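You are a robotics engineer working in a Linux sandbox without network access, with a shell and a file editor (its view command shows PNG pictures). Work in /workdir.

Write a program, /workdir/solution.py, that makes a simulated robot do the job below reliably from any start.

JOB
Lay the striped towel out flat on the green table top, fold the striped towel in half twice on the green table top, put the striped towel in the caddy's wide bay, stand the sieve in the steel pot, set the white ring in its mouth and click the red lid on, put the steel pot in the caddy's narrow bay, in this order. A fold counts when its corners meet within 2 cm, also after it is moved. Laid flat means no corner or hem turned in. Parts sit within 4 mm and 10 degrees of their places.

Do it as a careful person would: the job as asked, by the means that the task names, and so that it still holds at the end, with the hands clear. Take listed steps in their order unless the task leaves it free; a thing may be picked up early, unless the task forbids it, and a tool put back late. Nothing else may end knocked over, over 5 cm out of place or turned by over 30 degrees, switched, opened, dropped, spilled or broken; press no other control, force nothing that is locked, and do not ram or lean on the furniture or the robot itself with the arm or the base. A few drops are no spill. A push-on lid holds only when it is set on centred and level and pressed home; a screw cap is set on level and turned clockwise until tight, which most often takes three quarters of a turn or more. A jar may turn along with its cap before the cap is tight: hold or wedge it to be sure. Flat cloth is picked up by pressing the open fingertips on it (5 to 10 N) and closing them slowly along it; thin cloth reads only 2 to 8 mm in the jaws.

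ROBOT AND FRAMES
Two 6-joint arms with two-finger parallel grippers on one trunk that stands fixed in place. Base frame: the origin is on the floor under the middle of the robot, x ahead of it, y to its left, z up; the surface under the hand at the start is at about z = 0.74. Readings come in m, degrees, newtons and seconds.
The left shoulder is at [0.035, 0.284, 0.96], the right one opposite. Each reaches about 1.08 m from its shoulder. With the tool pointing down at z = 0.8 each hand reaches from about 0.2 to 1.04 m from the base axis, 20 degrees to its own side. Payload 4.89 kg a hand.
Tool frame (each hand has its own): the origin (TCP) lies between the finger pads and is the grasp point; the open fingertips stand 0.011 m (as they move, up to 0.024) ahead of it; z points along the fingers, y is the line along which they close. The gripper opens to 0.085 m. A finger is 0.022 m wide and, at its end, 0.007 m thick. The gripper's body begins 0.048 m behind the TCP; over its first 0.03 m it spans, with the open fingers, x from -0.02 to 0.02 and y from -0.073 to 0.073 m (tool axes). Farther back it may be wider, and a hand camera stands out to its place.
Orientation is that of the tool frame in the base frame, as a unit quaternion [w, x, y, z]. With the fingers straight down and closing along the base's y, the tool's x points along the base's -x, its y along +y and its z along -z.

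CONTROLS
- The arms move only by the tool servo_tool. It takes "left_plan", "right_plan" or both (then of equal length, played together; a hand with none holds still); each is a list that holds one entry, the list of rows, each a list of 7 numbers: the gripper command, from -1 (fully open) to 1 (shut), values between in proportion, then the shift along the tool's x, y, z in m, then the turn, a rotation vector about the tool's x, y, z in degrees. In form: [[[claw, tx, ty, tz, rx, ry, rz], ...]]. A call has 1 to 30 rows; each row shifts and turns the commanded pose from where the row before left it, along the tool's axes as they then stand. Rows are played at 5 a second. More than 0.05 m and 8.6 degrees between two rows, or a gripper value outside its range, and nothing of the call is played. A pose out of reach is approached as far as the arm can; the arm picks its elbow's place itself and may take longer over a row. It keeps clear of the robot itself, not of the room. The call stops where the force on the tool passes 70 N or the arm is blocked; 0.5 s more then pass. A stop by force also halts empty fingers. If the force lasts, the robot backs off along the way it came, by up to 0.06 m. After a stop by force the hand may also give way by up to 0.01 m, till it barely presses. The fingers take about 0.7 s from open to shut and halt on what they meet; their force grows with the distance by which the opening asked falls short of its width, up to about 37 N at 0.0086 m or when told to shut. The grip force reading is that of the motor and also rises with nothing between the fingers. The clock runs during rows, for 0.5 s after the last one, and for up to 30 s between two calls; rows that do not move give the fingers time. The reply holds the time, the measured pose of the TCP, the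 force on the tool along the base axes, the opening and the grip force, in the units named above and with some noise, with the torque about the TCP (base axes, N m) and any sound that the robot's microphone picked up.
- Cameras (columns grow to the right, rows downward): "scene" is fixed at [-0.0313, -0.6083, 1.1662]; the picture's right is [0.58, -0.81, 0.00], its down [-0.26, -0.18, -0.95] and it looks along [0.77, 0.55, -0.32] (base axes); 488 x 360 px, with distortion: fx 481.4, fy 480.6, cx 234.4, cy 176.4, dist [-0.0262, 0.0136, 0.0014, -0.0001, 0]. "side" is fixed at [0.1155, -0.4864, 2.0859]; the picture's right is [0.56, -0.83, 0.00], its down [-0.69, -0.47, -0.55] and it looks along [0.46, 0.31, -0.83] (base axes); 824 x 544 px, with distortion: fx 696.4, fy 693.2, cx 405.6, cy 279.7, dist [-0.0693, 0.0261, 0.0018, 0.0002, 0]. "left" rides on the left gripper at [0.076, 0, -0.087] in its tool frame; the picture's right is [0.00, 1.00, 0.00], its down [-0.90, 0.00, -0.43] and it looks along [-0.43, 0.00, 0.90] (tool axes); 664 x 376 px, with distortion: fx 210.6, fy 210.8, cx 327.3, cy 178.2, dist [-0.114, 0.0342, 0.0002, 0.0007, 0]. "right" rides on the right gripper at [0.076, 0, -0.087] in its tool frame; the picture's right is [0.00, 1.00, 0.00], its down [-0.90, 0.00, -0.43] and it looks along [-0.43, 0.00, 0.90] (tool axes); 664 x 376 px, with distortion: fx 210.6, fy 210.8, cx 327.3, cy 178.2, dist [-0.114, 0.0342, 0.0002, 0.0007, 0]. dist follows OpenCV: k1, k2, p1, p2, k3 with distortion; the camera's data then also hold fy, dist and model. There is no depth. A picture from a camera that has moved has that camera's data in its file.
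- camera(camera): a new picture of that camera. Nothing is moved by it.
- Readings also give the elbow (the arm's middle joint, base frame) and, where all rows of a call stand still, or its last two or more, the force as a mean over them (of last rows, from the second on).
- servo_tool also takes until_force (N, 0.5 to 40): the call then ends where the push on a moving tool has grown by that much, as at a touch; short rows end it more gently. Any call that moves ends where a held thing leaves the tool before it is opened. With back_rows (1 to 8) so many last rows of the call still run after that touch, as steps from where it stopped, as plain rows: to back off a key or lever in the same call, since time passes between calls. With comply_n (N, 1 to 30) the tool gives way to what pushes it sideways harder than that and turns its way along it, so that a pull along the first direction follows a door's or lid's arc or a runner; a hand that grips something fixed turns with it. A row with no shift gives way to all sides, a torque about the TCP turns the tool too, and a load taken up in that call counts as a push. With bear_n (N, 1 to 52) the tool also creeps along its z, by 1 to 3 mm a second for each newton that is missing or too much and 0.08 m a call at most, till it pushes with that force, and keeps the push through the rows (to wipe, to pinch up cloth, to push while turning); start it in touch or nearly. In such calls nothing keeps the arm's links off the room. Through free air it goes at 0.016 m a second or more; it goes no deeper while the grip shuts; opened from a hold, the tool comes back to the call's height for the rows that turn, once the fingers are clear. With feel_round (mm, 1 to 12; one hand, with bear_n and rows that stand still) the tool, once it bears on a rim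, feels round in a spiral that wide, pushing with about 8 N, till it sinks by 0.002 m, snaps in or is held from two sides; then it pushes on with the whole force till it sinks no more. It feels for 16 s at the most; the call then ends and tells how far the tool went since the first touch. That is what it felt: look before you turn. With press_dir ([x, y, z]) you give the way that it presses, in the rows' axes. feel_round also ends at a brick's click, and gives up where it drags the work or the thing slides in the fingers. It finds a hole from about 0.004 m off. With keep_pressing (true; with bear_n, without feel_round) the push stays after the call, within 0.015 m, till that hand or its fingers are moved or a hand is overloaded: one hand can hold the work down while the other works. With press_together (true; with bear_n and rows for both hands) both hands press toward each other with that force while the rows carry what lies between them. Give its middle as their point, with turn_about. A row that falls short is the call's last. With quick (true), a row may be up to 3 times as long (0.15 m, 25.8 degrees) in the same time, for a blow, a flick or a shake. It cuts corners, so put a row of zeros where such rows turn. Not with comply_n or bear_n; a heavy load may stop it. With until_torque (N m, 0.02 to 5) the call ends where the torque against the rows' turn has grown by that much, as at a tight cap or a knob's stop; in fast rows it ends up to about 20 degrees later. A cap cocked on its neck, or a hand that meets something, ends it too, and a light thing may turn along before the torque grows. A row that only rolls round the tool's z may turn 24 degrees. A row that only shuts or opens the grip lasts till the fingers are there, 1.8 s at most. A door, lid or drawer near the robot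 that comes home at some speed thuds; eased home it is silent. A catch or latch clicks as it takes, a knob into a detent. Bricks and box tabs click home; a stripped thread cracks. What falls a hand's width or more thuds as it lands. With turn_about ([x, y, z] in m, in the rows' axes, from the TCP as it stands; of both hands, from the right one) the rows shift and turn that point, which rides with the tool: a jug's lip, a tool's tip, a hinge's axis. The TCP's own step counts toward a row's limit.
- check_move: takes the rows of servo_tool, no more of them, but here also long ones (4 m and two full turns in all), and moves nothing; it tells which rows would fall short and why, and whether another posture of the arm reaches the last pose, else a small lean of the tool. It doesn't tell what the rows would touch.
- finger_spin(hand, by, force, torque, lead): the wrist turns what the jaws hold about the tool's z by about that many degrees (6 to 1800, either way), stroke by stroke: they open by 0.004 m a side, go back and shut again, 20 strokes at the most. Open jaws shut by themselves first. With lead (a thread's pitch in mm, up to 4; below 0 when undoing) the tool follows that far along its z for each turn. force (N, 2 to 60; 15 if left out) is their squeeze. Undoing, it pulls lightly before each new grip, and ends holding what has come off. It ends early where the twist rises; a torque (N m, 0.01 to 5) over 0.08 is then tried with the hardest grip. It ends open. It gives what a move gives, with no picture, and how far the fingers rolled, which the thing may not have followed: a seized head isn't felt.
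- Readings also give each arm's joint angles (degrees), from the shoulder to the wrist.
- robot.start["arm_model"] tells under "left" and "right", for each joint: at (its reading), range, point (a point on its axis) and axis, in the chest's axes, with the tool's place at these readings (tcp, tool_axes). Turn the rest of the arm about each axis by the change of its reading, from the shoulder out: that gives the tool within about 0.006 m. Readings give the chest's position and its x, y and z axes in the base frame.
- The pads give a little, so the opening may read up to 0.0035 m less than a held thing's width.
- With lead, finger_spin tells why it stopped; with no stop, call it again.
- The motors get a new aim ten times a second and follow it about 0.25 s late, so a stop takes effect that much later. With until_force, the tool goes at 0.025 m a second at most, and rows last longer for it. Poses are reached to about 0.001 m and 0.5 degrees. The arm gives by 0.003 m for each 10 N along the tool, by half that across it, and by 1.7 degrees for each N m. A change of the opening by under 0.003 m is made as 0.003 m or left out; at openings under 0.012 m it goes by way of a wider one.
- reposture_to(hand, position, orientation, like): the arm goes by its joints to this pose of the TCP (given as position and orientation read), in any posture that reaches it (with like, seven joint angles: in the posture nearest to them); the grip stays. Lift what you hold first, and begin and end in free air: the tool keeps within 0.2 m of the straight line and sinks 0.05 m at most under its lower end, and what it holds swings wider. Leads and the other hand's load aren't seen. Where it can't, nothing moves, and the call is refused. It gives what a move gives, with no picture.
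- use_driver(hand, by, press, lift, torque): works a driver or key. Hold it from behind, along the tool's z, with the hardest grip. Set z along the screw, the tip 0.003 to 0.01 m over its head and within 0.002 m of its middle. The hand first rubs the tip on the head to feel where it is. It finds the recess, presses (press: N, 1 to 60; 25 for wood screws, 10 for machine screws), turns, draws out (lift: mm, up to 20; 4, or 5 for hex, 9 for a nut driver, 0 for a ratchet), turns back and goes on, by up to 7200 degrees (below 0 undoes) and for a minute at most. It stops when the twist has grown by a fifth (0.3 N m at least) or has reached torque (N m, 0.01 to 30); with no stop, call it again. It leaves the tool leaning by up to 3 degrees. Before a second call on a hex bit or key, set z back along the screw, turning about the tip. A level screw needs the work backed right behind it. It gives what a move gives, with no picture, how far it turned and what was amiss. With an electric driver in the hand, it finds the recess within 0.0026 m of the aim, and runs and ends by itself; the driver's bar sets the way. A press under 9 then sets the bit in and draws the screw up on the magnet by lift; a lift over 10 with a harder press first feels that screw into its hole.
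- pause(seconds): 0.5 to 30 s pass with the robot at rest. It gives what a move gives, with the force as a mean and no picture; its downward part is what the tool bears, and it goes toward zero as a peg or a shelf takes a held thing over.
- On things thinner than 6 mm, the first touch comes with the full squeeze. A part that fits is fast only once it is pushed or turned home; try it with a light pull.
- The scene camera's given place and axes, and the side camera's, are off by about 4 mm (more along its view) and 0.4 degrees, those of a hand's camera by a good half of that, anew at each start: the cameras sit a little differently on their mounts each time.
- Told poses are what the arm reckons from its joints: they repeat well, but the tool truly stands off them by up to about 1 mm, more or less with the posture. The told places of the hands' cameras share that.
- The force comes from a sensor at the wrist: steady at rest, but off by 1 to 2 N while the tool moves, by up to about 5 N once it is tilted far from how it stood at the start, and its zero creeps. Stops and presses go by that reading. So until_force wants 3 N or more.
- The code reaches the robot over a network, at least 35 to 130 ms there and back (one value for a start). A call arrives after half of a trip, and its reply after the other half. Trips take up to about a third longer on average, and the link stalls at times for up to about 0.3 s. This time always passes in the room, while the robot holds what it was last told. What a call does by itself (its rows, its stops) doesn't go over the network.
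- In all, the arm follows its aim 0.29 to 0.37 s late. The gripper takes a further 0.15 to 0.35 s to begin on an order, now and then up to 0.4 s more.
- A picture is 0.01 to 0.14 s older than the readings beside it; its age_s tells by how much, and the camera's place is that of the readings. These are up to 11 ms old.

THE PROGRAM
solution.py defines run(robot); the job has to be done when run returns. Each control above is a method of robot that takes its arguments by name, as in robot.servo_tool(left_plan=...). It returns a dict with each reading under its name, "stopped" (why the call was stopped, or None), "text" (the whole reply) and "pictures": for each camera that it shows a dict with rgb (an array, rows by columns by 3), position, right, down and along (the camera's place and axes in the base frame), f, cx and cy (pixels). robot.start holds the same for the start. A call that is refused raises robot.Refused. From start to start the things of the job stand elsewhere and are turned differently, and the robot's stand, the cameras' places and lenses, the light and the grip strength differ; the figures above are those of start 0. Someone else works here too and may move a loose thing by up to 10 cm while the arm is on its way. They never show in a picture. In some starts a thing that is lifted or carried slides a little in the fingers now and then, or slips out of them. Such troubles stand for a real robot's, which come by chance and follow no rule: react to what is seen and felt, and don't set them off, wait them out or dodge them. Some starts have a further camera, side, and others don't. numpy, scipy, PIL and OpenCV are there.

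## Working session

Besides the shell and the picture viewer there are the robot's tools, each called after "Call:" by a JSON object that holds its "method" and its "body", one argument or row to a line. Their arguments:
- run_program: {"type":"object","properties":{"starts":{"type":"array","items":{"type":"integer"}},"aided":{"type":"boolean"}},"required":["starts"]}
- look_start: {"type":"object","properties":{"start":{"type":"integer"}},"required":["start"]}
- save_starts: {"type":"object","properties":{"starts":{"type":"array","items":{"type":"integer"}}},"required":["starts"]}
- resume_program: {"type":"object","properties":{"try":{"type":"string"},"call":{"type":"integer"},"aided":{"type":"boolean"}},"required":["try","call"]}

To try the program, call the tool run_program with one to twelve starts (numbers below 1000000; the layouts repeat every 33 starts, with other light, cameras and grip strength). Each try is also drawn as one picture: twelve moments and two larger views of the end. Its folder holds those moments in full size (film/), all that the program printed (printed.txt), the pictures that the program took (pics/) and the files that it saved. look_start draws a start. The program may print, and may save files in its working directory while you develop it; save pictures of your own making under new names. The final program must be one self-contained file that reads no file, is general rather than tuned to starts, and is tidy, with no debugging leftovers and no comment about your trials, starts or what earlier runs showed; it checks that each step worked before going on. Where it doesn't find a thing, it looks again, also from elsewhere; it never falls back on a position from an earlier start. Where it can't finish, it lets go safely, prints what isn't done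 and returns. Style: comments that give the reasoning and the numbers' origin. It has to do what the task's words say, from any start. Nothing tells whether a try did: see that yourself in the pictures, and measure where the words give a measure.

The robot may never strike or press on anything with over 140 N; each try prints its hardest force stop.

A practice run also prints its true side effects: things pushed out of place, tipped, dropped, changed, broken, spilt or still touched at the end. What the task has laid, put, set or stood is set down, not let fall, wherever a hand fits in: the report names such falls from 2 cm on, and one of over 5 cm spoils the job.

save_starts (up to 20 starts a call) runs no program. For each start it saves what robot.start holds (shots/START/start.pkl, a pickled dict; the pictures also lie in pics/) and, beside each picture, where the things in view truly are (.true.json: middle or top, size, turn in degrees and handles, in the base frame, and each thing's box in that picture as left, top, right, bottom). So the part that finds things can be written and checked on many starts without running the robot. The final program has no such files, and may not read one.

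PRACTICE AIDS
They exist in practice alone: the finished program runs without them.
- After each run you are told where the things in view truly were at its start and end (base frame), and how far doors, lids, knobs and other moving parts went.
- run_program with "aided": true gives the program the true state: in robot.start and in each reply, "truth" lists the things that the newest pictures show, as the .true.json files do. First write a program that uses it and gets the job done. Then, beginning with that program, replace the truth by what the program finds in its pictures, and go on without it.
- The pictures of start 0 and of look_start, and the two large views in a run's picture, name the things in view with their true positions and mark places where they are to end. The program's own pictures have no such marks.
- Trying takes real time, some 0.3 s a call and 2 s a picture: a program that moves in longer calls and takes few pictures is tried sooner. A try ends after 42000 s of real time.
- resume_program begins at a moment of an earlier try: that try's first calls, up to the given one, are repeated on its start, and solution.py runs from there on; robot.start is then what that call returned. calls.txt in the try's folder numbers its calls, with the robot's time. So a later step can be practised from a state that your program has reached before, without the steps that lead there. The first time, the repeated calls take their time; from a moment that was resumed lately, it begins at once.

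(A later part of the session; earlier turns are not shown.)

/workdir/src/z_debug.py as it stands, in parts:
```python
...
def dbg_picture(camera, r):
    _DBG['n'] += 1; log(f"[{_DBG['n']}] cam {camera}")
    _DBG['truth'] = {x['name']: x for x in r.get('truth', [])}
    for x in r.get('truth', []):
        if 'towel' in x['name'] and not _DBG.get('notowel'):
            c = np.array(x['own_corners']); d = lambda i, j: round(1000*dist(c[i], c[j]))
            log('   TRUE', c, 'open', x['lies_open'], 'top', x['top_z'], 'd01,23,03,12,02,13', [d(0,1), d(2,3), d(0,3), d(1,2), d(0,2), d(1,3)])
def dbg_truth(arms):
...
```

```bash
cd /workdir; for s in 26 4 8 16; do echo "=== $s"; grep -E "bite|TRUE|corner|release|FOLD|FLAT|stow|STOW|hem|hang|fold|flat\?|TROUBLE|span|!!" runs/020_start$s/log.txt | sed -E 's/TRUE \[\[/T [[/; s/d01,23,03,12,02,13//' | cut -c1-210 | awk '{if($0!=p)print; p=$0}' | tail -42; done
```

```text
=== 26
hem False [([0.89, 0.53], 0.0), ([0.671, 0.176], 1.0)] [(58, 0), (58, 0)]
[24] t=52.8 +1.7 1 rows {'until_force': 3} | l [0.7054, 0.4892, 1.0625] e=[0.4, -21.8, -1.2] F=[-0.3, 0.0, -0.4] w=0.0016 | r [0.7041, 0.0809, 1.0612] e=[-0.9, 19.9, -2.5] F=[0.1, 0.3, 0.4] w=0.0026 !! stopped 
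span 0.4083 0.15
   T [[0.901, 0.073, 0.745], [0.629, 0.068, 0.741], [0.623, 0.482, 0.741], [0.9, 0.475, 0.743]] open 0.98 top 0.754  [272, 277, 402, 414, 495, 489]
flat? [0.2731, 0.2767, 0.4029, 0.4141] [0.0099, 0.0046, 0.0012, 0.0024] 0.0099 [1.0, 1.0, 0.9167, 0.5625] 0.0026
FLAT
   T [[0.901, 0.073, 0.745], [0.629, 0.068, 0.741], [0.623, 0.482, 0.741], [0.9, 0.475, 0.743]] open 0.98 top 0.754  [272, 277, 402, 414, 495, 489]
   corner [0.8991, 0.4752] vs guess [4.0, -2.0] vs true [-1.0, 0.0] bare 0.6667
   T [[0.901, 0.073, 0.745], [0.629, 0.068, 0.741], [0.623, 0.482, 0.741], [0.9, 0.475, 0.743]] open 0.98 top 0.754  [272, 277, 402, 414, 495, 489]
   corner [0.9008, 0.0753] vs guess [10.0, 1.0] vs true [-0.0, 2.0] bare 0.7222
fold 1 [(-90, 0), (90, 34)]
   T [[0.672, 0.06, 0.787], [0.626, 0.074, 0.741], [0.629, 0.485, 0.741], [0.697, 0.466, 0.782]] open 0.52 top 0.788  [67, 82, 407, 411, 430, 400]
   corner [0.6313, 0.4862] vs guess [13.0, 4.0] vs true [2.0, 1.0] bare 0.6944
   T [[0.672, 0.06, 0.787], [0.626, 0.074, 0.741], [0.629, 0.485, 0.741], [0.697, 0.466, 0.782]] open 0.52 top 0.788  [67, 82, 407, 411, 430, 400]
   corner [0.6292, 0.0733] vs guess [11.0, 5.0] vs true [3.0, -1.0] bare 0.6944
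   T [[0.653, 0.065, 0.766], [0.622, 0.074, 0.741], [0.629, 0.485, 0.741], [0.669, 0.47, 0.77]] open 0.52 top 0.77  [41, 52, 405, 411, 421, 400]
   corner [0.631, 0.4865] vs guess [-0.0, 0.0] vs true [2.0, 2.0] bare 0.6944
   T [[0.653, 0.065, 0.766], [0.622, 0.074, 0.741], [0.629, 0.485, 0.741], [0.669, 0.47, 0.77]] open 0.52 top 0.77  [41, 52, 405, 411, 421, 400]
   corner [0.6255, 0.0735] vs guess [-4.0, 0.0] vs true [3.0, -1.0] bare 0.7222
release [('left', [0.6563, 0.4684]), ('right', [0.651, 0.0914])]
   T [[0.634, 0.065, 0.75], [0.621, 0.073, 0.741], [0.629, 0.482, 0.741], [0.635, 0.469, 0.751]] open 0.52 top 0.756  [18, 17, 404, 409, 417, 396]
FOLD1 True [0.4089, 0.1382, 0.4179, 0.1415] 0.0071
   T [[0.634, 0.065, 0.75], [0.621, 0.073, 0.741], [0.629, 0.482, 0.741], [0.635, 0.469, 0.751]] open 0.52 top 0.756  [18, 17, 404, 409, 417, 396]
   corner [0.628, 0.4812] vs guess [1.0, -1.0] vs true [-1.0, -1.0] bare 0.7222
fold 2 [(-2, 0)]
   T [[0.633, 0.07, 0.749], [0.621, 0.077, 0.741], [0.641, 0.18, 0.786], [0.643, 0.161, 0.821]] open 0.27 top 0.821  [16, 40, 116, 114, 116, 118]
   corner [0.6222, 0.0791] vs guess [8.0, 6.0] vs true [1.0, 2.0] bare 0.5833
   T [[0.633, 0.069, 0.749], [0.621, 0.077, 0.741], [0.646, 0.154, 0.763], [0.65, 0.137, 0.799]] open 0.26 top 0.799  [16, 40, 86, 84, 87, 88]
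   corner [0.6214, 0.0793] vs guess [-1.0, 0.0] vs true [0.0, 2.0] bare 0.6389
release [('left', [0.6887, 0.1223])]
   T [[0.633, 0.069, 0.746], [0.621, 0.075, 0.741], [0.629, 0.087, 0.759], [0.635, 0.078, 0.747]] open 0.26 top 0.774  [14, 16, 9, 23, 23, 16]
FOLD2 True [0.2043, 0.144, 0.2104, 0.1421] 0.0062
   T [[0.633, 0.069, 0.746], [0.621, 0.075, 0.741], [0.629, 0.087, 0.759], [0.635, 0.078, 0.747]] open 0.26 top 0.774  [14, 16, 9, 23, 23, 16]
   T [[0.573, 0.203, 0.712], [0.598, 0.214, 0.71], [0.575, 0.21, 0.745], [0.576, 0.203, 0.726]] open 0.25 top 0.764  [27, 20, 14, 42, 34, 29]
stow [[0.604, 0.018], [0.604, 0.226], [0.772, 0.226], [0.772, 0.018]] 0.605 0.0323 0.0
   T [[0.573, 0.203, 0.712], [0.598, 0.214, 0.71], [0.575, 0.21, 0.745], [0.576, 0.203, 0.726]] open 0.25 top 0.764  [27, 20, 14, 42, 34, 29]
   T [[0.566, 0.202, 0.721], [0.605, 0.208, 0.711], [0.576, 0.211, 0.742], [0.575, 0.203, 0.727]] open 0.25 top 0.763  [41, 17, 11, 43, 25, 34]
   T [[0.967, -0.096, 0.998], [0.991, -0.116, 0.96], [0.973, -0.055, 1.003], [0.977, -0.089, 0.993]] open 0.09 top 1.034  [49, 36, 13, 77, 42, 45]
   T [[0.967, -0.096, 0.998], [0.99, -0.116, 0.961], [0.973, -0.056, 1.003], [0.977, -0.089, 0.993]] open 0.09 top 1.034  [48, 35, 13, 75, 41, 44]
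   T [[0.811, -0.032, 0.78], [0.842, -0.049, 0.746], [0.829, -0.025, 0.779], [0.82, -0.031, 0.775]] open 0.24 top 0.793  [49, 12, 10, 43, 19, 41]
   T [[0.807, -0.03, 0.77], [0.842, -0.049, 0.746], [0.83, -0.027, 0.781], [0.82, -0.03, 0.774]] open 0.26 top 0.781  [46, 13, 14, 43, 26, 40]
STOWED
=== 4
flat? [0.2759, 0.2789, 0.4051, 0.4155] [0.0042, 0.0071, 0.0057, 0.0007] 0.0071 [1.0, 1.0, 0.9375] -0.0039
FLAT
   T [[0.883, 0.373, 0.741], [0.606, 0.368, 0.743], [0.63, -0.046, 0.748], [0.897, -0.029, 0.747]] open 0.99 top 0.755  [277, 268, 402, 415, 490, 492]
   corner [0.8803, 0.3748] vs guess [6.0, 1.0] vs true [-3.0, 2.0] bare 0.75
   T [[0.883, 0.373, 0.741], [0.606, 0.368, 0.743], [0.63, -0.046, 0.748], [0.897, -0.029, 0.747]] open 0.99 top 0.755  [277, 268, 402, 415, 490, 492]
   corner [0.8998, -0.0237] vs guess [-0.0, 7.0] vs true [3.0, 5.0] bare 0.75
fold 1 [(-87, 0), (93, 10)]
   T [[0.659, 0.363, 0.789], [0.612, 0.368, 0.743], [0.631, -0.044, 0.749], [0.68, -0.049, 0.793]] open 0.51 top 0.793  [66, 66, 413, 412, 410, 425]
   corner [0.6133, 0.3699] vs guess [14.0, 5.0] vs true [1.0, 2.0] bare 0.6111
   T [[0.659, 0.363, 0.789], [0.612, 0.368, 0.743], [0.631, -0.044, 0.749], [0.68, -0.049, 0.793]] open 0.51 top 0.793  [66, 66, 413, 412, 410, 425]
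   corner [0.6332, -0.041] vs guess [11.0, 9.0] vs true [2.0, 3.0] bare 0.75
   T [[0.644, 0.366, 0.768], [0.616, 0.371, 0.743], [0.632, -0.039, 0.755], [0.663, -0.043, 0.772]] open 0.51 top 0.772  [38, 36, 409, 410, 405, 418]
   corner [0.6165, 0.3718] vs guess [3.0, 2.0] vs true [1.0, 1.0] bare 0.6111
   T [[0.644, 0.366, 0.768], [0.616, 0.371, 0.743], [0.632, -0.039, 0.755], [0.663, -0.043, 0.772]] open 0.51 top 0.772  [38, 36, 409, 410, 405, 418]
   corner [0.6335, -0.0341] vs guess [0.0, 7.0] vs true [2.0, 5.0] bare 0.6667
   T [[0.647, 0.37, 0.768], [0.619, 0.374, 0.743], [0.633, -0.035, 0.753], [0.664, -0.036, 0.771]] open 0.51 top 0.771  [38, 36, 406, 409, 406, 413]
   corner [0.62, 0.3751] vs guess [4.0, 3.0] vs true [1.0, 1.0] bare 0.6944
   T [[0.647, 0.37, 0.768], [0.619, 0.374, 0.743], [0.633, -0.035, 0.753], [0.664, -0.036, 0.771]] open 0.51 top 0.771  [38, 36, 406, 409, 406, 413]
   corner [0.6355, -0.031] vs guess [2.0, 3.0] vs true [3.0, 4.0] bare 0.6944
release [('left', [0.6524, 0.359]), ('right', [0.6658, -0.0112])]
   T [[0.627, 0.369, 0.749], [0.622, 0.378, 0.743], [0.634, -0.034, 0.748], [0.645, -0.036, 0.749]] open 0.51 top 0.758  [12, 11, 405, 412, 403, 415]
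FOLD1 True [0.4119, 0.1382, 0.4124, 0.14] 0.0087
   T [[0.627, 0.369, 0.749], [0.622, 0.378, 0.743], [0.634, -0.034, 0.748], [0.645, -0.036, 0.749]] open 0.51 top 0.758  [12, 11, 405, 412, 403, 415]
   corner [0.6204, 0.3766] vs guess [3.0, 4.0] vs true [-2.0, -1.0] bare 0.7222
fold 2 [(1, 0)]
   T [[0.635, 0.039, 0.813], [0.649, 0.075, 0.788], [0.633, -0.029, 0.748], [0.644, -0.03, 0.749]] open 0.27 top 0.813  [46, 11, 95, 113, 94, 112]
   corner [0.6321, -0.0289] vs guess [4.0, 10.0] vs true [-1.0, 0.0] bare 0.6667
   T [[0.639, 0.019, 0.79], [0.651, 0.054, 0.764], [0.633, -0.029, 0.748], [0.644, -0.031, 0.749]] open 0.26 top 0.79  [45, 11, 65, 86, 64, 87]
   corner [0.6323, -0.0288] vs guess [0.0, 0.0] vs true [-1.0, 0.0] bare 0.6667
release [('left', [0.6972, 0.0179])]
   T [[0.638, -0.023, 0.75], [0.634, -0.021, 0.754], [0.633, -0.029, 0.747], [0.644, -0.031, 0.75]] open 0.26 top 0.772  [6, 12, 10, 11, 8, 15]
FOLD2 True [0.2089, 0.1436, 0.2041, 0.142] 0.0041
   T [[0.638, -0.023, 0.75], [0.634, -0.021, 0.754], [0.633, -0.029, 0.747], [0.644, -0.031, 0.75]] open 0.26 top 0.772  [6, 12, 10, 11, 8, 15]
   T [[0.578, 0.104, 0.729], [0.577, 0.109, 0.737], [0.584, 0.108, 0.711], [0.581, 0.099, 0.714]] open 0.25 top 0.76  [9, 10, 16, 27, 19, 25]
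stow [[0.602, -0.032], [0.602, 0.1071], [0.77, 0.111], [0.77, -0.032]] 0.603 0.0315 0.6662
   T [[0.578, 0.104, 0.729], [0.577, 0.109, 0.737], [0.584, 0.108, 0.711], [0.581, 0.099, 0.714]] open 0.25 top 0.76  [9, 10, 16, 27, 19, 25]
   T [[0.574, 0.104, 0.738], [0.576, 0.109, 0.744], [0.578, 0.107, 0.716], [0.58, 0.09, 0.718]] open 0.26 top 0.76  [8, 17, 25, 28, 23, 32]
   T [[0.998, -0.162, 1.015], [1.009, -0.15, 1.018], [1.041, -0.223, 0.852], [0.991, -0.181, 1.002]] open 0.1 top 1.026  [17, 164, 24, 184, 179, 39]
   T [[1.0, -0.16, 1.016], [1.011, -0.15, 1.019], [1.033, -0.221, 0.851], [0.991, -0.18, 1.002]] open 0.1 top 1.026  [15, 162, 26, 184, 179, 40]
   T [[0.816, -0.156, 0.78], [0.822, -0.15, 0.78], [0.953, -0.203, 0.771], [0.809, -0.188, 0.766]] open 0.21 top 0.796  [8, 145, 36, 142, 145, 43]
   T [[0.807, -0.155, 0.762], [0.814, -0.148, 0.762], [0.954, -0.203, 0.771], [0.807, -0.17, 0.749]] open 0.23 top 0.795  [10, 152, 20, 151, 155, 26]
STOWED
=== 8
span 0.3831 2.0
   T [[0.631, 0.031, 0.75], [0.897, 0.026, 0.755], [0.911, 0.436, 0.747], [0.644, 0.439, 0.741]] open 0.98 top 0.755  [266, 267, 408, 410, 492, 485]
flat? [0.2721, 0.2802, 0.4119, 0.4123] [0.0065, 0.0063, 0.0019, 0.0018] 0.0065 [1.0, 1.0, 1.0, 0.8627] 0.0051
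FLAT
   T [[0.631, 0.031, 0.75], [0.897, 0.026, 0.755], [0.911, 0.436, 0.747], [0.644, 0.439, 0.741]] open 0.98 top 0.755  [266, 267, 408, 410, 492, 485]
   corner [0.9129, 0.4324] vs guess [3.0, -3.0] vs true [2.0, -4.0] bare 0.7222
   T [[0.631, 0.031, 0.75], [0.897, 0.026, 0.755], [0.911, 0.436, 0.747], [0.644, 0.439, 0.741]] open 0.98 top 0.755  [266, 267, 408, 410, 492, 485]
   corner [0.8947, 0.0308] vs guess [-7.0, 7.0] vs true [-2.0, 5.0] bare 0.5556
fold 1 [(-92, 0), (88, 18)]
   T [[0.628, 0.03, 0.751], [0.679, 0.029, 0.802], [0.703, 0.435, 0.775], [0.648, 0.439, 0.741]] open 0.48 top 0.802  [72, 65, 410, 408, 413, 416]
   corner [0.6514, 0.4368] vs guess [13.0, -4.0] vs true [3.0, -2.0] bare 0.6944
   T [[0.628, 0.03, 0.751], [0.679, 0.028, 0.802], [0.703, 0.435, 0.775], [0.648, 0.439, 0.741]] open 0.48 top 0.802  [72, 65, 410, 409, 413, 417]
   corner [0.6276, 0.0343] vs guess [6.0, 5.0] vs true [-0.0, 4.0] bare 0.6389
   T [[0.628, 0.031, 0.751], [0.656, 0.035, 0.78], [0.69, 0.432, 0.761], [0.648, 0.439, 0.741]] open 0.48 top 0.78  [41, 47, 409, 399, 406, 406]
   corner [0.6513, 0.4365] vs guess [-0.0, -0.0] vs true [3.0, -2.0] bare 0.6667
   T [[0.628, 0.031, 0.751], [0.656, 0.035, 0.78], [0.69, 0.432, 0.761], [0.648, 0.439, 0.741]] open 0.48 top 0.78  [41, 47, 409, 399, 406, 406]
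   corner [0.6281, 0.0348] vs guess [1.0, 1.0] vs true [0.0, 4.0] bare 0.6111
release [('left', [0.6797, 0.4177]), ('right', [0.6576, 0.0519])]
   T [[0.627, 0.031, 0.751], [0.695, 0.033, 0.758], [0.667, 0.422, 0.791], [0.648, 0.439, 0.741]] open 0.48 top 0.791  [68, 56, 409, 391, 395, 409]
   T [[0.627, 0.031, 0.751], [0.695, 0.033, 0.758], [0.666, 0.423, 0.79], [0.648, 0.439, 0.741]] open 0.48 top 0.79  [68, 55, 409, 392, 396, 409]
   T [[0.627, 0.031, 0.751], [0.694, 0.033, 0.759], [0.664, 0.423, 0.79], [0.648, 0.439, 0.741]] open 0.48 top 0.79  [68, 54, 409, 392, 396, 409]
FOLD1 True [0.4126, 0.1195, 0.4156, 0.1446] 0.0073
   T [[0.627, 0.031, 0.751], [0.694, 0.033, 0.759], [0.664, 0.423, 0.79], [0.648, 0.439, 0.741]] open 0.48 top 0.79  [68, 54, 409, 392, 396, 409]
   corner [0.649, 0.4398] vs guess [6.0, -1.0] vs true [1.0, 1.0] bare 0.6667
fold 2 [(-3, 0)]
   T [[0.628, 0.038, 0.751], [0.692, 0.04, 0.761], [0.667, 0.05, 0.76], [0.639, 0.137, 0.783]] open 0.26 top 0.807  [65, 94, 105, 27, 42, 113]
   corner [0.6284, 0.0389] vs guess [11.0, 10.0] vs true [0.0, 1.0] bare 0.6389
   T [[0.628, 0.038, 0.751], [0.688, 0.04, 0.764], [0.655, 0.041, 0.743], [0.645, 0.115, 0.765]] open 0.26 top 0.787  [61, 78, 80, 39, 28, 86]
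   corner [0.6282, 0.0392] vs guess [-0.0, 0.0] vs true [0.0, 1.0] bare 0.6389
release [('left', [0.6968, 0.0801])]
   T [[0.627, 0.038, 0.75], [0.693, 0.038, 0.756], [0.655, 0.041, 0.743], [0.634, 0.058, 0.768]] open 0.26 top 0.768  [66, 37, 28, 40, 29, 63]
FOLD2 True [0.2084, 0.1349, 0.2054, 0.1353] 0.0044
   T [[0.627, 0.038, 0.75], [0.693, 0.038, 0.756], [0.655, 0.041, 0.743], [0.634, 0.058, 0.768]] open 0.26 top 0.768  [66, 37, 28, 40, 29, 63]
   T [[0.579, 0.156, 0.711], [0.57, 0.093, 0.728], [0.576, 0.129, 0.729], [0.582, 0.158, 0.752]] open 0.25 top 0.763  [66, 37, 41, 37, 33, 70]
stow [[0.606, 0.029], [0.606, 0.1652], [0.7748, 0.1716], [0.7708, 0.0372]] 0.605 0.031 2.5287
   T [[0.579, 0.156, 0.711], [0.57, 0.093, 0.728], [0.576, 0.129, 0.729], [0.582, 0.158, 0.752]] open 0.25 top 0.763  [66, 37, 41, 37, 33, 70]
   T [[0.577, 0.155, 0.713], [0.573, 0.092, 0.745], [0.576, 0.127, 0.734], [0.583, 0.157, 0.751]] open 0.25 top 0.763  [71, 35, 39, 37, 35, 66]
   T [[1.056, -0.103, 0.796], [1.017, -0.168, 1.025], [0.996, -0.132, 0.984], [1.028, -0.102, 1.02]] open 0.1 top 1.028  [241, 57, 226, 58, 199, 67]
   T [[1.039, -0.102, 0.79], [1.017, -0.167, 1.025], [0.995, -0.132, 0.984], [1.027, -0.102, 1.02]] open 0.1 top 1.028  [245, 57, 230, 58, 201, 66]
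   T [[0.983, -0.076, 0.774], [0.831, -0.168, 0.794], [0.819, -0.128, 0.746], [0.84, -0.103, 0.782]] open 0.22 top 0.794  [179, 49, 146, 64, 174, 67]
   T [[0.983, -0.076, 0.775], [0.811, -0.168, 0.768], [0.82, -0.128, 0.746], [0.834, -0.099, 0.763]] open 0.24 top 0.785  [195, 36, 151, 47, 174, 73]
STOWED
=== 16
   corner [0.9031, -0.0162] vs guess [4.0, -1.0] vs true [-4.0, -2.0] bare 0.75
fold 1 [(-89, 0), (91, 10)]
   T [[0.619, 0.396, 0.742], [0.683, 0.393, 0.783], [0.696, -0.019, 0.783], [0.629, -0.018, 0.741]] open 0.51 top 0.798  [76, 79, 414, 412, 424, 417]
   corner [0.6186, 0.3973] vs guess [5.0, 4.0] vs true [-0.0, 1.0] bare 0.7222
   T [[0.619, 0.396, 0.742], [0.683, 0.393, 0.783], [0.696, -0.019, 0.783], [0.629, -0.018, 0.741]] open 0.51 top 0.798  [76, 79, 414, 412, 424, 417]
   corner [0.6308, -0.0192] vs guess [5.0, 5.0] vs true [2.0, -1.0] bare 0.6944
   T [[0.616, 0.398, 0.742], [0.659, 0.397, 0.762], [0.671, -0.015, 0.761], [0.627, -0.015, 0.741]] open 0.51 top 0.777  [47, 48, 413, 412, 417, 414]
   corner [0.6159, 0.3992] vs guess [-3.0, 2.0] vs true [-0.0, 1.0] bare 0.6944
   T [[0.616, 0.398, 0.742], [0.659, 0.397, 0.762], [0.671, -0.015, 0.761], [0.627, -0.015, 0.741]] open 0.51 top 0.777  [47, 48, 413, 412, 417, 414]
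   corner [0.6281, -0.0161] vs guess [-3.0, 3.0] vs true [1.0, -1.0] bare 0.7222
   T [[0.613, 0.399, 0.742], [0.656, 0.398, 0.762], [0.668, -0.012, 0.762], [0.626, -0.015, 0.741]] open 0.51 top 0.777  [47, 47, 414, 410, 415, 415]
   corner [0.6131, 0.4] vs guess [-3.0, 1.0] vs true [0.0, 1.0] bare 0.6667
   T [[0.613, 0.399, 0.742], [0.656, 0.398, 0.762], [0.668, -0.012, 0.762], [0.626, -0.015, 0.741]] open 0.51 top 0.777  [47, 47, 414, 410, 415, 415]
   corner [0.6273, -0.016] vs guess [-1.0, 0.0] vs true [1.0, -1.0] bare 0.7222
release [('left', [0.6545, 0.383]), ('right', [0.6679, 0.003])]
   T [[0.612, 0.4, 0.742], [0.672, 0.4, 0.744], [0.683, -0.003, 0.77], [0.629, -0.014, 0.741]] open 0.51 top 0.77  [60, 62, 414, 404, 410, 416]
   T [[0.612, 0.4, 0.742], [0.672, 0.4, 0.744], [0.684, -0.003, 0.77], [0.629, -0.014, 0.741]] open 0.51 top 0.77  [60, 63, 414, 404, 410, 416]
FOLD1 True [0.4585, 0.1447, 0.4585, 0.1447] 0.0317
   T [[0.612, 0.4, 0.742], [0.672, 0.4, 0.744], [0.684, -0.003, 0.77], [0.629, -0.014, 0.741]] open 0.51 top 0.77  [60, 63, 414, 404, 410, 416]
   corner [0.6105, 0.3997] vs guess [9.0, -32.0] vs true [-2.0, -0.0] bare 0.7222
   T [[0.612, 0.4, 0.742], [0.672, 0.4, 0.744], [0.684, -0.003, 0.77], [0.629, -0.014, 0.741]] open 0.51 top 0.77  [60, 63, 414, 404, 410, 416]
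FOLD2 False [0.4106, 0.1391, 0.418, 0.1353] 0.0092
   T [[0.612, 0.4, 0.742], [0.672, 0.4, 0.744], [0.684, -0.003, 0.77], [0.629, -0.014, 0.741]] open 0.51 top 0.77  [60, 63, 414, 404, 410, 416]
   corner [0.61, 0.3995] vs guess [4.0, 1.0] vs true [-2.0, -1.0] bare 0.6944
fold 2 [(3, 0)]
   T [[0.634, 0.084, 0.786], [0.687, 0.066, 0.817], [0.683, 0.005, 0.77], [0.628, -0.005, 0.741]] open 0.26 top 0.824  [64, 63, 100, 77, 94, 120]
   corner [0.627, -0.0039] vs guess [2.0, 8.0] vs true [-1.0, 1.0] bare 0.6944
   T [[0.637, 0.064, 0.768], [0.69, 0.044, 0.795], [0.683, 0.006, 0.77], [0.628, -0.006, 0.741]] open 0.25 top 0.8  [63, 63, 76, 46, 74, 96]
   corner [0.627, -0.0038] vs guess [0.0, 0.0] vs true [-1.0, 2.0] bare 0.6944
release [('left', [0.6909, 0.0442])]
   T [[0.64, 0.026, 0.77], [0.7, 0.003, 0.758], [0.685, -0.005, 0.748], [0.628, -0.006, 0.741]] open 0.25 top 0.778  [65, 57, 45, 20, 59, 75]
FOLD2 True [0.2078, 0.1398, 0.2107, 0.1322] 0.0042
   T [[0.64, 0.026, 0.77], [0.7, 0.003, 0.758], [0.685, -0.005, 0.748], [0.628, -0.006, 0.741]] open 0.25 top 0.778  [65, 57, 45, 20, 59, 75]
   T [[0.581, 0.098, 0.758], [0.57, 0.038, 0.729], [0.578, 0.047, 0.715], [0.599, 0.106, 0.704]] open 0.24 top 0.762  [68, 64, 57, 18, 67, 78]
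stow [[0.604, -0.0283], [0.604, 0.1099], [0.772, 0.1183], [0.772, -0.0196]] 0.605 0.034 2.899
   T [[0.581, 0.098, 0.758], [0.57, 0.038, 0.729], [0.578, 0.047, 0.715], [0.599, 0.106, 0.704]] open 0.24 top 0.762  [68, 64, 57, 18, 67, 78]
   T [[0.586, 0.097, 0.77], [0.57, 0.038, 0.746], [0.593, 0.05, 0.743], [0.591, 0.105, 0.709]] open 0.25 top 0.77  [66, 65, 62, 26, 55, 79]
   T [[1.052, -0.154, 1.02], [1.017, -0.212, 1.029], [1.027, -0.201, 1.007], [1.059, -0.126, 0.786]] open 0.1 top 1.034  [68, 236, 236, 27, 55, 261]
   T [[1.052, -0.154, 1.02], [1.017, -0.212, 1.029], [1.027, -0.2, 1.007], [1.06, -0.127, 0.785]] open 0.1 top 1.034  [68, 236, 237, 27, 54, 262]
   T [[0.867, -0.156, 0.786], [0.831, -0.212, 0.798], [0.84, -0.202, 0.775], [0.989, -0.138, 0.776]] open 0.23 top 0.809  [68, 162, 124, 27, 54, 176]
   T [[0.831, -0.153, 0.773], [0.809, -0.22, 0.764], [0.823, -0.204, 0.749], [0.991, -0.139, 0.776]] open 0.24 top 0.809  [71, 182, 161, 26, 57, 200]
STOWED
```

```bash
cd /workdir; for s in 6 9 11 18; do echo "=== $s"; head -1 runs/020_start$s/log.txt; grep -E "TRUE|FOLD|FLAT|stow|STOW|hem|hang|TROUBLE" runs/020_start$s/log.txt | awk '/TRUE/{t=$0; next} {if(t!="" && ($1 ~ /FOLD|FLAT|stow|STOW/))print t; print}' | sed -E 's/TRUE \[\[/T [[/; s/d01,23,03,12,02,13//' | cut -c1-190 ; done; for s in 26 4 8 16 1 3 12 22; do head -1 runs/020_start$s/log.txt; done
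```

```text
=== 6
{'rounds': 7, 'bite': 0.02, 'above': 0.02, 'inset2': 0.045, 'above3': 0.026}
hang [0.9899, 0.3275] 1.0
trail [([0.663, 0.174], 0.81), ([0.796, 0.096], 0.0)] on_hem 1 (np.float64(48.96570167490739), 0)
hang [0.705, 0.149] 0.8125
trail [([0.724, 0.07], 0.0)] on_hem 0 (np.float64(75.95222472594732), 0)
hang [0.6548, 0.314] 1.0
trail [([0.773, 0.038], 1.0), ([0.772, 0.038], 0.0)] on_hem 0 (np.float64(106.71332580650903), 0)
hem False [([0.866, 0.484], 0.0), ([0.639, 0.131], 0.88)] [(57, 0), (57, 0)]
[57] t=132.2 +1.3 1 rows {'until_force': 3} | l [0.7015, 0.4282, 1.0616] e=[0.5, -28.8, -2.1] F=[0.1, -0.5, 0.0] w=0.0016 | r [0.7007, 0.0333, 1.0615] e=[-0.3, 26.3, -2.2] F=[0.8, 0.2, 0.3] 
   T [[0.891, 0.423, 0.747], [0.619, 0.427, 0.741], [0.614, 0.01, 0.741], [0.873, 0.027, 0.755]] open 1.0 top 0.755  [272, 260, 396, 417, 497, 474]
FLAT
   T [[0.623, 0.387, 0.746], [0.626, 0.394, 0.741], [0.608, -0.018, 0.742], [0.614, 0.009, 0.742]] open 0.5 top 0.758  [9, 28, 378, 412, 405, 385]
FOLD1 True [0.412, 0.141, 0.4234, 0.1375] 0.0089
   T [[0.615, -0.025, 0.747], [0.618, -0.005, 0.749], [0.607, -0.012, 0.741], [0.613, 0.015, 0.742]] open 0.26 top 0.785  [20, 28, 40, 15, 16, 22]
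FOLD2 True [0.2199, 0.1438, 0.2119, 0.1333] 0.0101
   T [[0.568, 0.144, 0.72], [0.582, 0.143, 0.737], [0.597, 0.153, 0.712], [0.6, 0.146, 0.736]] open 0.26 top 0.771  [22, 25, 36, 31, 31, 18]
stow [[0.6, -0.042], [0.6, 0.16], [0.776, 0.16], [0.776, -0.042]] 0.601 0.0329 0.0
   T [[0.819, -0.088, 0.746], [0.836, -0.083, 0.746], [0.889, -0.237, 0.747], [0.871, -0.149, 0.754]] open 0.25 top 0.776  [18, 90, 81, 163, 165, 75]
STOWED
=== 9
{'rounds': 7, 'bite': 0.032, 'above': 0.012, 'inset2': 0.066, 'above3': 0.018}
hang [0.9452, 0.292] 1.0
trail [([0.685, 0.01], 0.84), ([0.684, 0.01], 0.0)] on_hem 0 (np.float64(87.14491502112307), 0)
hem False [([0.868, 0.432], 0.0), ([0.672, 0.08], 0.94)] [(61, 0), (61, 0)]
[24] t=56.1 +1.2 1 rows {'until_force': 3} | l [0.7023, 0.3686, 1.0608] e=[-0.7, -41.4, -2.9] F=[-0.2, -1.7, -0.3] w=0.0024 | r [0.7028, -0.0005, 1.062] e=[-0.2, 39.5, -1.7] F=[0.1, 2.5, 0.3
   T [[0.612, -0.027, 0.742], [0.879, -0.019, 0.764], [0.904, 0.376, 0.75], [0.636, 0.384, 0.741]] open 0.98 top 0.764  [268, 268, 412, 396, 498, 471]
FLAT
   T [[0.639, -0.076, 0.742], [0.641, -0.061, 0.747], [0.639, 0.34, 0.741], [0.62, 0.332, 0.741]] open 0.51 top 0.762  [16, 21, 408, 401, 416, 394]
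FOLD1 True [0.4067, 0.1355, 0.4118, 0.1394] 0.0058
   T [[0.638, -0.072, 0.742], [0.64, -0.059, 0.746], [0.64, -0.07, 0.754], [0.64, -0.054, 0.764]] open 0.26 top 0.765  [14, 19, 28, 14, 12, 19]
FOLD2 True [0.2088, 0.137, 0.2056, 0.1374] 0.0034
   T [[0.594, 0.108, 0.699], [0.584, 0.107, 0.714], [0.571, 0.108, 0.717], [0.578, 0.111, 0.738]] open 0.25 top 0.755  [18, 22, 42, 13, 29, 25]
stow [[0.604, -0.0245], [0.604, 0.116], [0.766, 0.116], [0.766, -0.0209]] 0.603 0.0362 0.6511
   T [[0.929, -0.007, 0.743], [0.938, -0.018, 0.75], [0.796, -0.161, 0.749], [0.818, -0.15, 0.756]] open 0.37 top 0.788  [16, 26, 181, 202, 204, 178]
STOWED
=== 11
{'rounds': 7, 'bite': 0.026, 'above': 0.02, 'inset2': 0.045, 'above3': 0.018}
hang [0.9558, 0.264] 0.8824
trail [([0.761, 0.003], 1.0), ([0.76, 0.002], 0.0)] on_hem 0 (np.float64(84.00000000000001), 0)
hang [0.672, 0.089] 0.3529
trail [([0.792, 0.012], 1.0), ([0.79, 0.012], 0.0)] on_hem 0 (np.float64(91.6462132323197), 0)
hem False [([0.67, 0.291], 1.0), ([0.896, -0.04], 0.0)] [(-56, 0), (134, -38)]
[40] t=96.2 +1.4 2 rows {'until_force': 3} | l [0.7107, 0.3752, 1.0624] e=[-0.3, -33.8, -1.3] F=[0.2, -0.3, -0.6] w=0.0027 | r [0.7105, -0.0048, 1.0569] e=[-0.5, 36.2, -6.8] F=[-0.3, 0.0, 0.
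   T [[0.906, 0.392, 0.752], [0.634, 0.405, 0.747], [0.619, -0.009, 0.745], [0.893, -0.018, 0.741]] open 0.99 top 0.752  [272, 274, 410, 414, 493, 496]
FLAT
   T [[0.9, 0.389, 0.757], [0.643, 0.407, 0.747], [0.621, -0.007, 0.745], [0.892, -0.016, 0.741]] open 0.99 top 0.757  [258, 271, 405, 415, 485, 491]
FOLD1 False [0.4076, 0.2711, 0.4056, 0.2712] 0.0053
   T [[0.9, 0.389, 0.757], [0.643, 0.407, 0.747], [0.621, -0.007, 0.745], [0.892, -0.016, 0.741]] open 0.99 top 0.757  [258, 271, 405, 415, 485, 491]
FLAT
   T [[0.693, 0.385, 0.758], [0.638, 0.392, 0.745], [0.592, -0.017, 0.744], [0.621, -0.013, 0.745]] open 0.46 top 0.758  [57, 29, 405, 412, 415, 405]
FOLD1 True [0.4054, 0.1295, 0.4241, 0.1146] 0.0104
   T [[0.668, -0.028, 0.745], [0.624, -0.007, 0.747], [0.593, -0.009, 0.744], [0.624, -0.005, 0.745]] open 0.25 top 0.767  [49, 31, 50, 31, 77, 3]
FOLD2 True [0.2138, 0.1245, 0.2009, 0.129] 0.012
   T [[0.583, 0.052, 0.713], [0.584, 0.105, 0.738], [0.586, 0.126, 0.719], [0.587, 0.098, 0.733]] open 0.24 top 0.765  [59, 31, 50, 28, 74, 9]
stow [[0.61, -0.0126], [0.61, 0.1239], [0.7861, 0.114], [0.7793, -0.0053]] 0.611 0.0276 -0.4586
   T [[0.791, -0.226, 0.763], [0.813, -0.16, 0.752], [0.797, -0.154, 0.753], [0.825, -0.139, 0.781]] open 0.25 top 0.781  [70, 42, 95, 17, 73, 38]
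STOWED
=== 18
{'rounds': 7, 'bite': 0.032, 'above': 0.02, 'inset2': 0.045, 'above3': 0.026}
hang [0.9012, 0.23] 0.8594
trail [([0.742, 0.018], 0.7), ([0.742, 0.018], 0.0)] on_hem 0 (np.float64(69.0), 0)
hem False [([0.92, 0.424], 0.0), ([0.71, 0.081], 1.0)] [(59, 0), (59, 0)]
[24] t=52.7 +1.4 1 rows {'until_force': 3} | l [0.7549, 0.3705, 1.0626] e=[-0.1, -34.5, -1.1] F=[-0.1, -1.2, -0.2] w=0.0032 | r [0.7539, -0.0118, 1.0613] e=[-1.1, 33.2, -2.4] F=[-0.4, 1.0, 0
hem True [([0.706, 0.401], 1.0), ([0.683, -0.01], 1.0)] [(-93, 0), (87, 0)]
   T [[0.678, -0.023, 0.741], [0.942, -0.018, 0.762], [0.947, 0.391, 0.753], [0.68, 0.386, 0.742]] open 0.99 top 0.762  [265, 267, 409, 409, 494, 482]
FLAT
   T [[0.638, -0.049, 0.711], [0.716, -0.04, 0.76], [0.745, 0.34, 0.774], [0.694, 0.345, 0.744]] open 0.47 top 0.774  [93, 59, 399, 381, 408, 386]
FOLD1 True [0.4029, 0.146, 0.4193, 0.1062] 0.0203
   T [[0.638, -0.091, 0.719], [0.723, -0.076, 0.76], [0.723, -0.08, 0.769], [0.676, -0.063, 0.761]] open 0.25 top 0.781  [96, 51, 63, 10, 99, 49]
FOLD2 True [0.2004, 0.1149, 0.2113, 0.12] 0.0288
   T [[0.638, 0.129, 0.704], [0.634, 0.035, 0.751], [0.624, 0.032, 0.743], [0.645, 0.08, 0.763]] open 0.25 top 0.768  [105, 56, 77, 13, 105, 48]
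stow [[0.654, -0.0317], [0.654, 0.1257], [0.8124, 0.1286], [0.8273, -0.0014]] 0.655 0.0321 5.7255
   T [[0.846, -0.166, 0.746], [0.869, -0.24, 0.767], [0.86, -0.242, 0.765], [1.065, -0.182, 0.771]] open 0.28 top 0.793  [80, 214, 221, 9, 80, 204]
STOWED
{'rounds': 7, 'bite': 0.02, 'above': 0.012, 'inset2': 0.066, 'above3': 0.018}
{'rounds': 7, 'bite': 0.026, 'above': 0.012, 'inset2': 0.066, 'above3': 0.026}
{'rounds': 7, 'bite': 0.02, 'above': 0.02, 'inset2': 0.066, 'above3': 0.026}
{'rounds': 7, 'bite': 0.032, 'above': 0.02, 'inset2': 0.066, 'above3': 0.026}
{'rounds': 7, 'bite': 0.026, 'above': 0.012, 'inset2': 0.045, 'above3': 0.026}
{'rounds': 7, 'bite': 0.02, 'above': 0.012, 'inset2': 0.045, 'above3': 0.018}
{'rounds': 7, 'bite': 0.032, 'above': 0.012, 'inset2': 0.045, 'above3': 0.018}
{'rounds': 7, 'bite': 0.026, 'above': 0.02, 'inset2': 0.066, 'above3': 0.018}
```

```bash
cd /workdir; python3 dev/seq.py 0.36 12 020_start1 020_start3 020_start12 020_start22 020_start6 020_start9; cat dev/seq.py | head -30
```

```text
import sys,glob,cv2,numpy as np
sys.path.insert(0,'dev'); from util import tile
sc=float(sys.argv[1]); cols=int(sys.argv[2]); rows=[]
for d in sys.argv[3:]:
    ims=[]
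    for f in sorted(glob.glob(f'runs/{d}/v*.png')):
        im=cv2.resize(cv2.imread(f),None,fx=sc,fy=sc,interpolation=cv2.INTER_AREA)
        cv2.putText(im,d.split('start')[-1],(im.shape[1]-45,14),0,0.45,(255,255,255),1); ims.append(im)
    if ims: rows.append(tile(ims,cols))
cv2.imwrite('dev/m.png',np.vstack(rows))
```

View /workdir/dev/m.png

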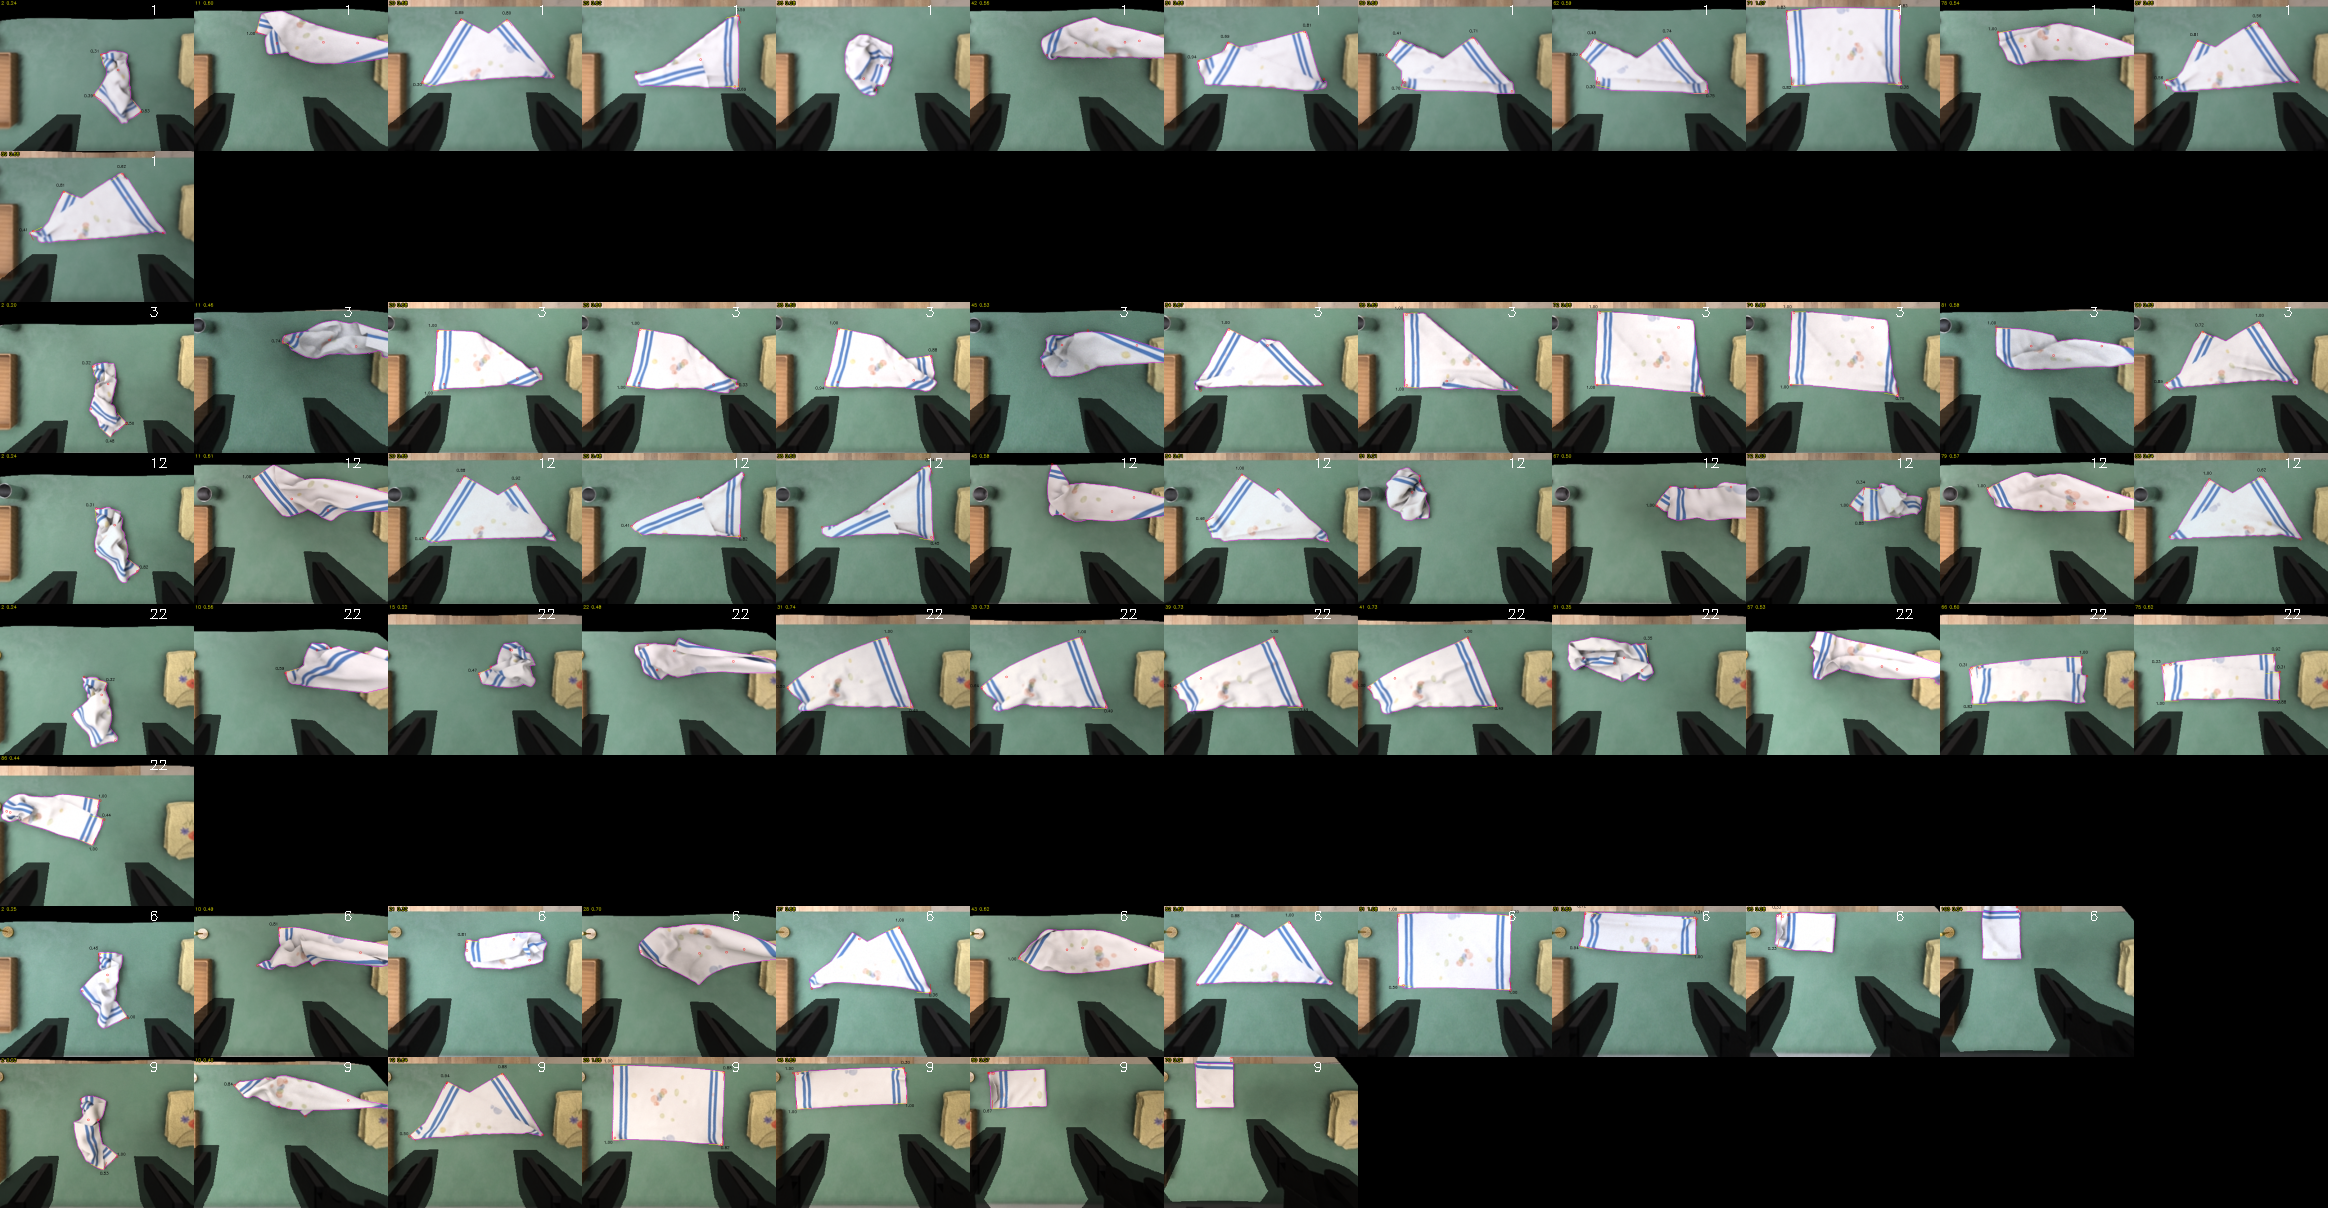

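```bash
cd /workdir; cat dev/pick.py; CAMS=left,right,scene python3 dev/pick.py 4 0.75 '^stow' '^STOWED' 020_start26 020_start4
```

```text
import cv2,numpy as np,sys,glob,os,re
sys.path.insert(0,'dev'); from util import tile
# pick.py cols scale PATTERN_FROM PATTERN_TO runs... : pictures taken between two log marks
cols,sc,a,b=int(sys.argv[1]),float(sys.argv[2]),sys.argv[3],sys.argv[4]; ims=[]
cams=os.environ.get('CAMS','left,right,scene').split(',')
for r in sys.argv[5:]:
    pics=sorted(glob.glob(f'runs/{r}/pics/*.png'),key=lambda f:int(os.path.basename(f).split('_')[0])); pics=[p for p in pics if not os.path.basename(p).startswith('000')]
    on=False;k=0; mine=[]
    for l in open(f'runs/{r}/log.txt'):
        if re.match(a,l): on=True
        elif re.match(b,l): on=False
        m=re.match(r'\[\d+\] cam (\w+)',l)
        if m:
            if on and m[1] in cams and k<len(pics): mine.append(pics[k])
            k+=1
    for f in mine:
        im=cv2.imread(f); im=im[40:280,150:510] if im.shape[1]==664 else cv2.resize(im,(360,240),interpolation=cv2.INTER_AREA)
        im=cv2.resize(im,None,fx=sc,fy=sc,interpolation=cv2.INTER_CUBIC); cv2.putText(im,r.split('start')[-1]+' '+os.path.basename(f)[:-4],(4,14),0,0.5,(0,255,255),1); ims.append(im)
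cv2.imwrite('dev/m.png',tile(ims,cols))
```

View /workdir/dev/m.png

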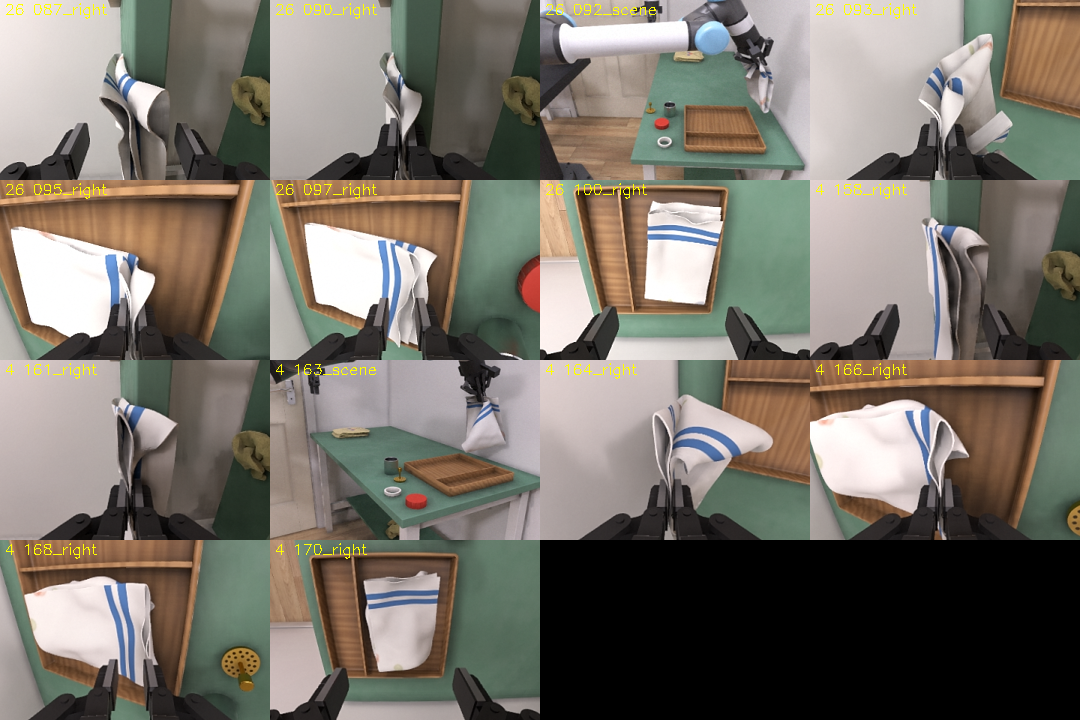

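```bash
cd /workdir; CAMS=left,right python3 dev/pick.py 6 1.0 '^fold 1' '^FOLD1' 020_start26 020_start8 020_start16 020_start9
```

```text
(no output)
```

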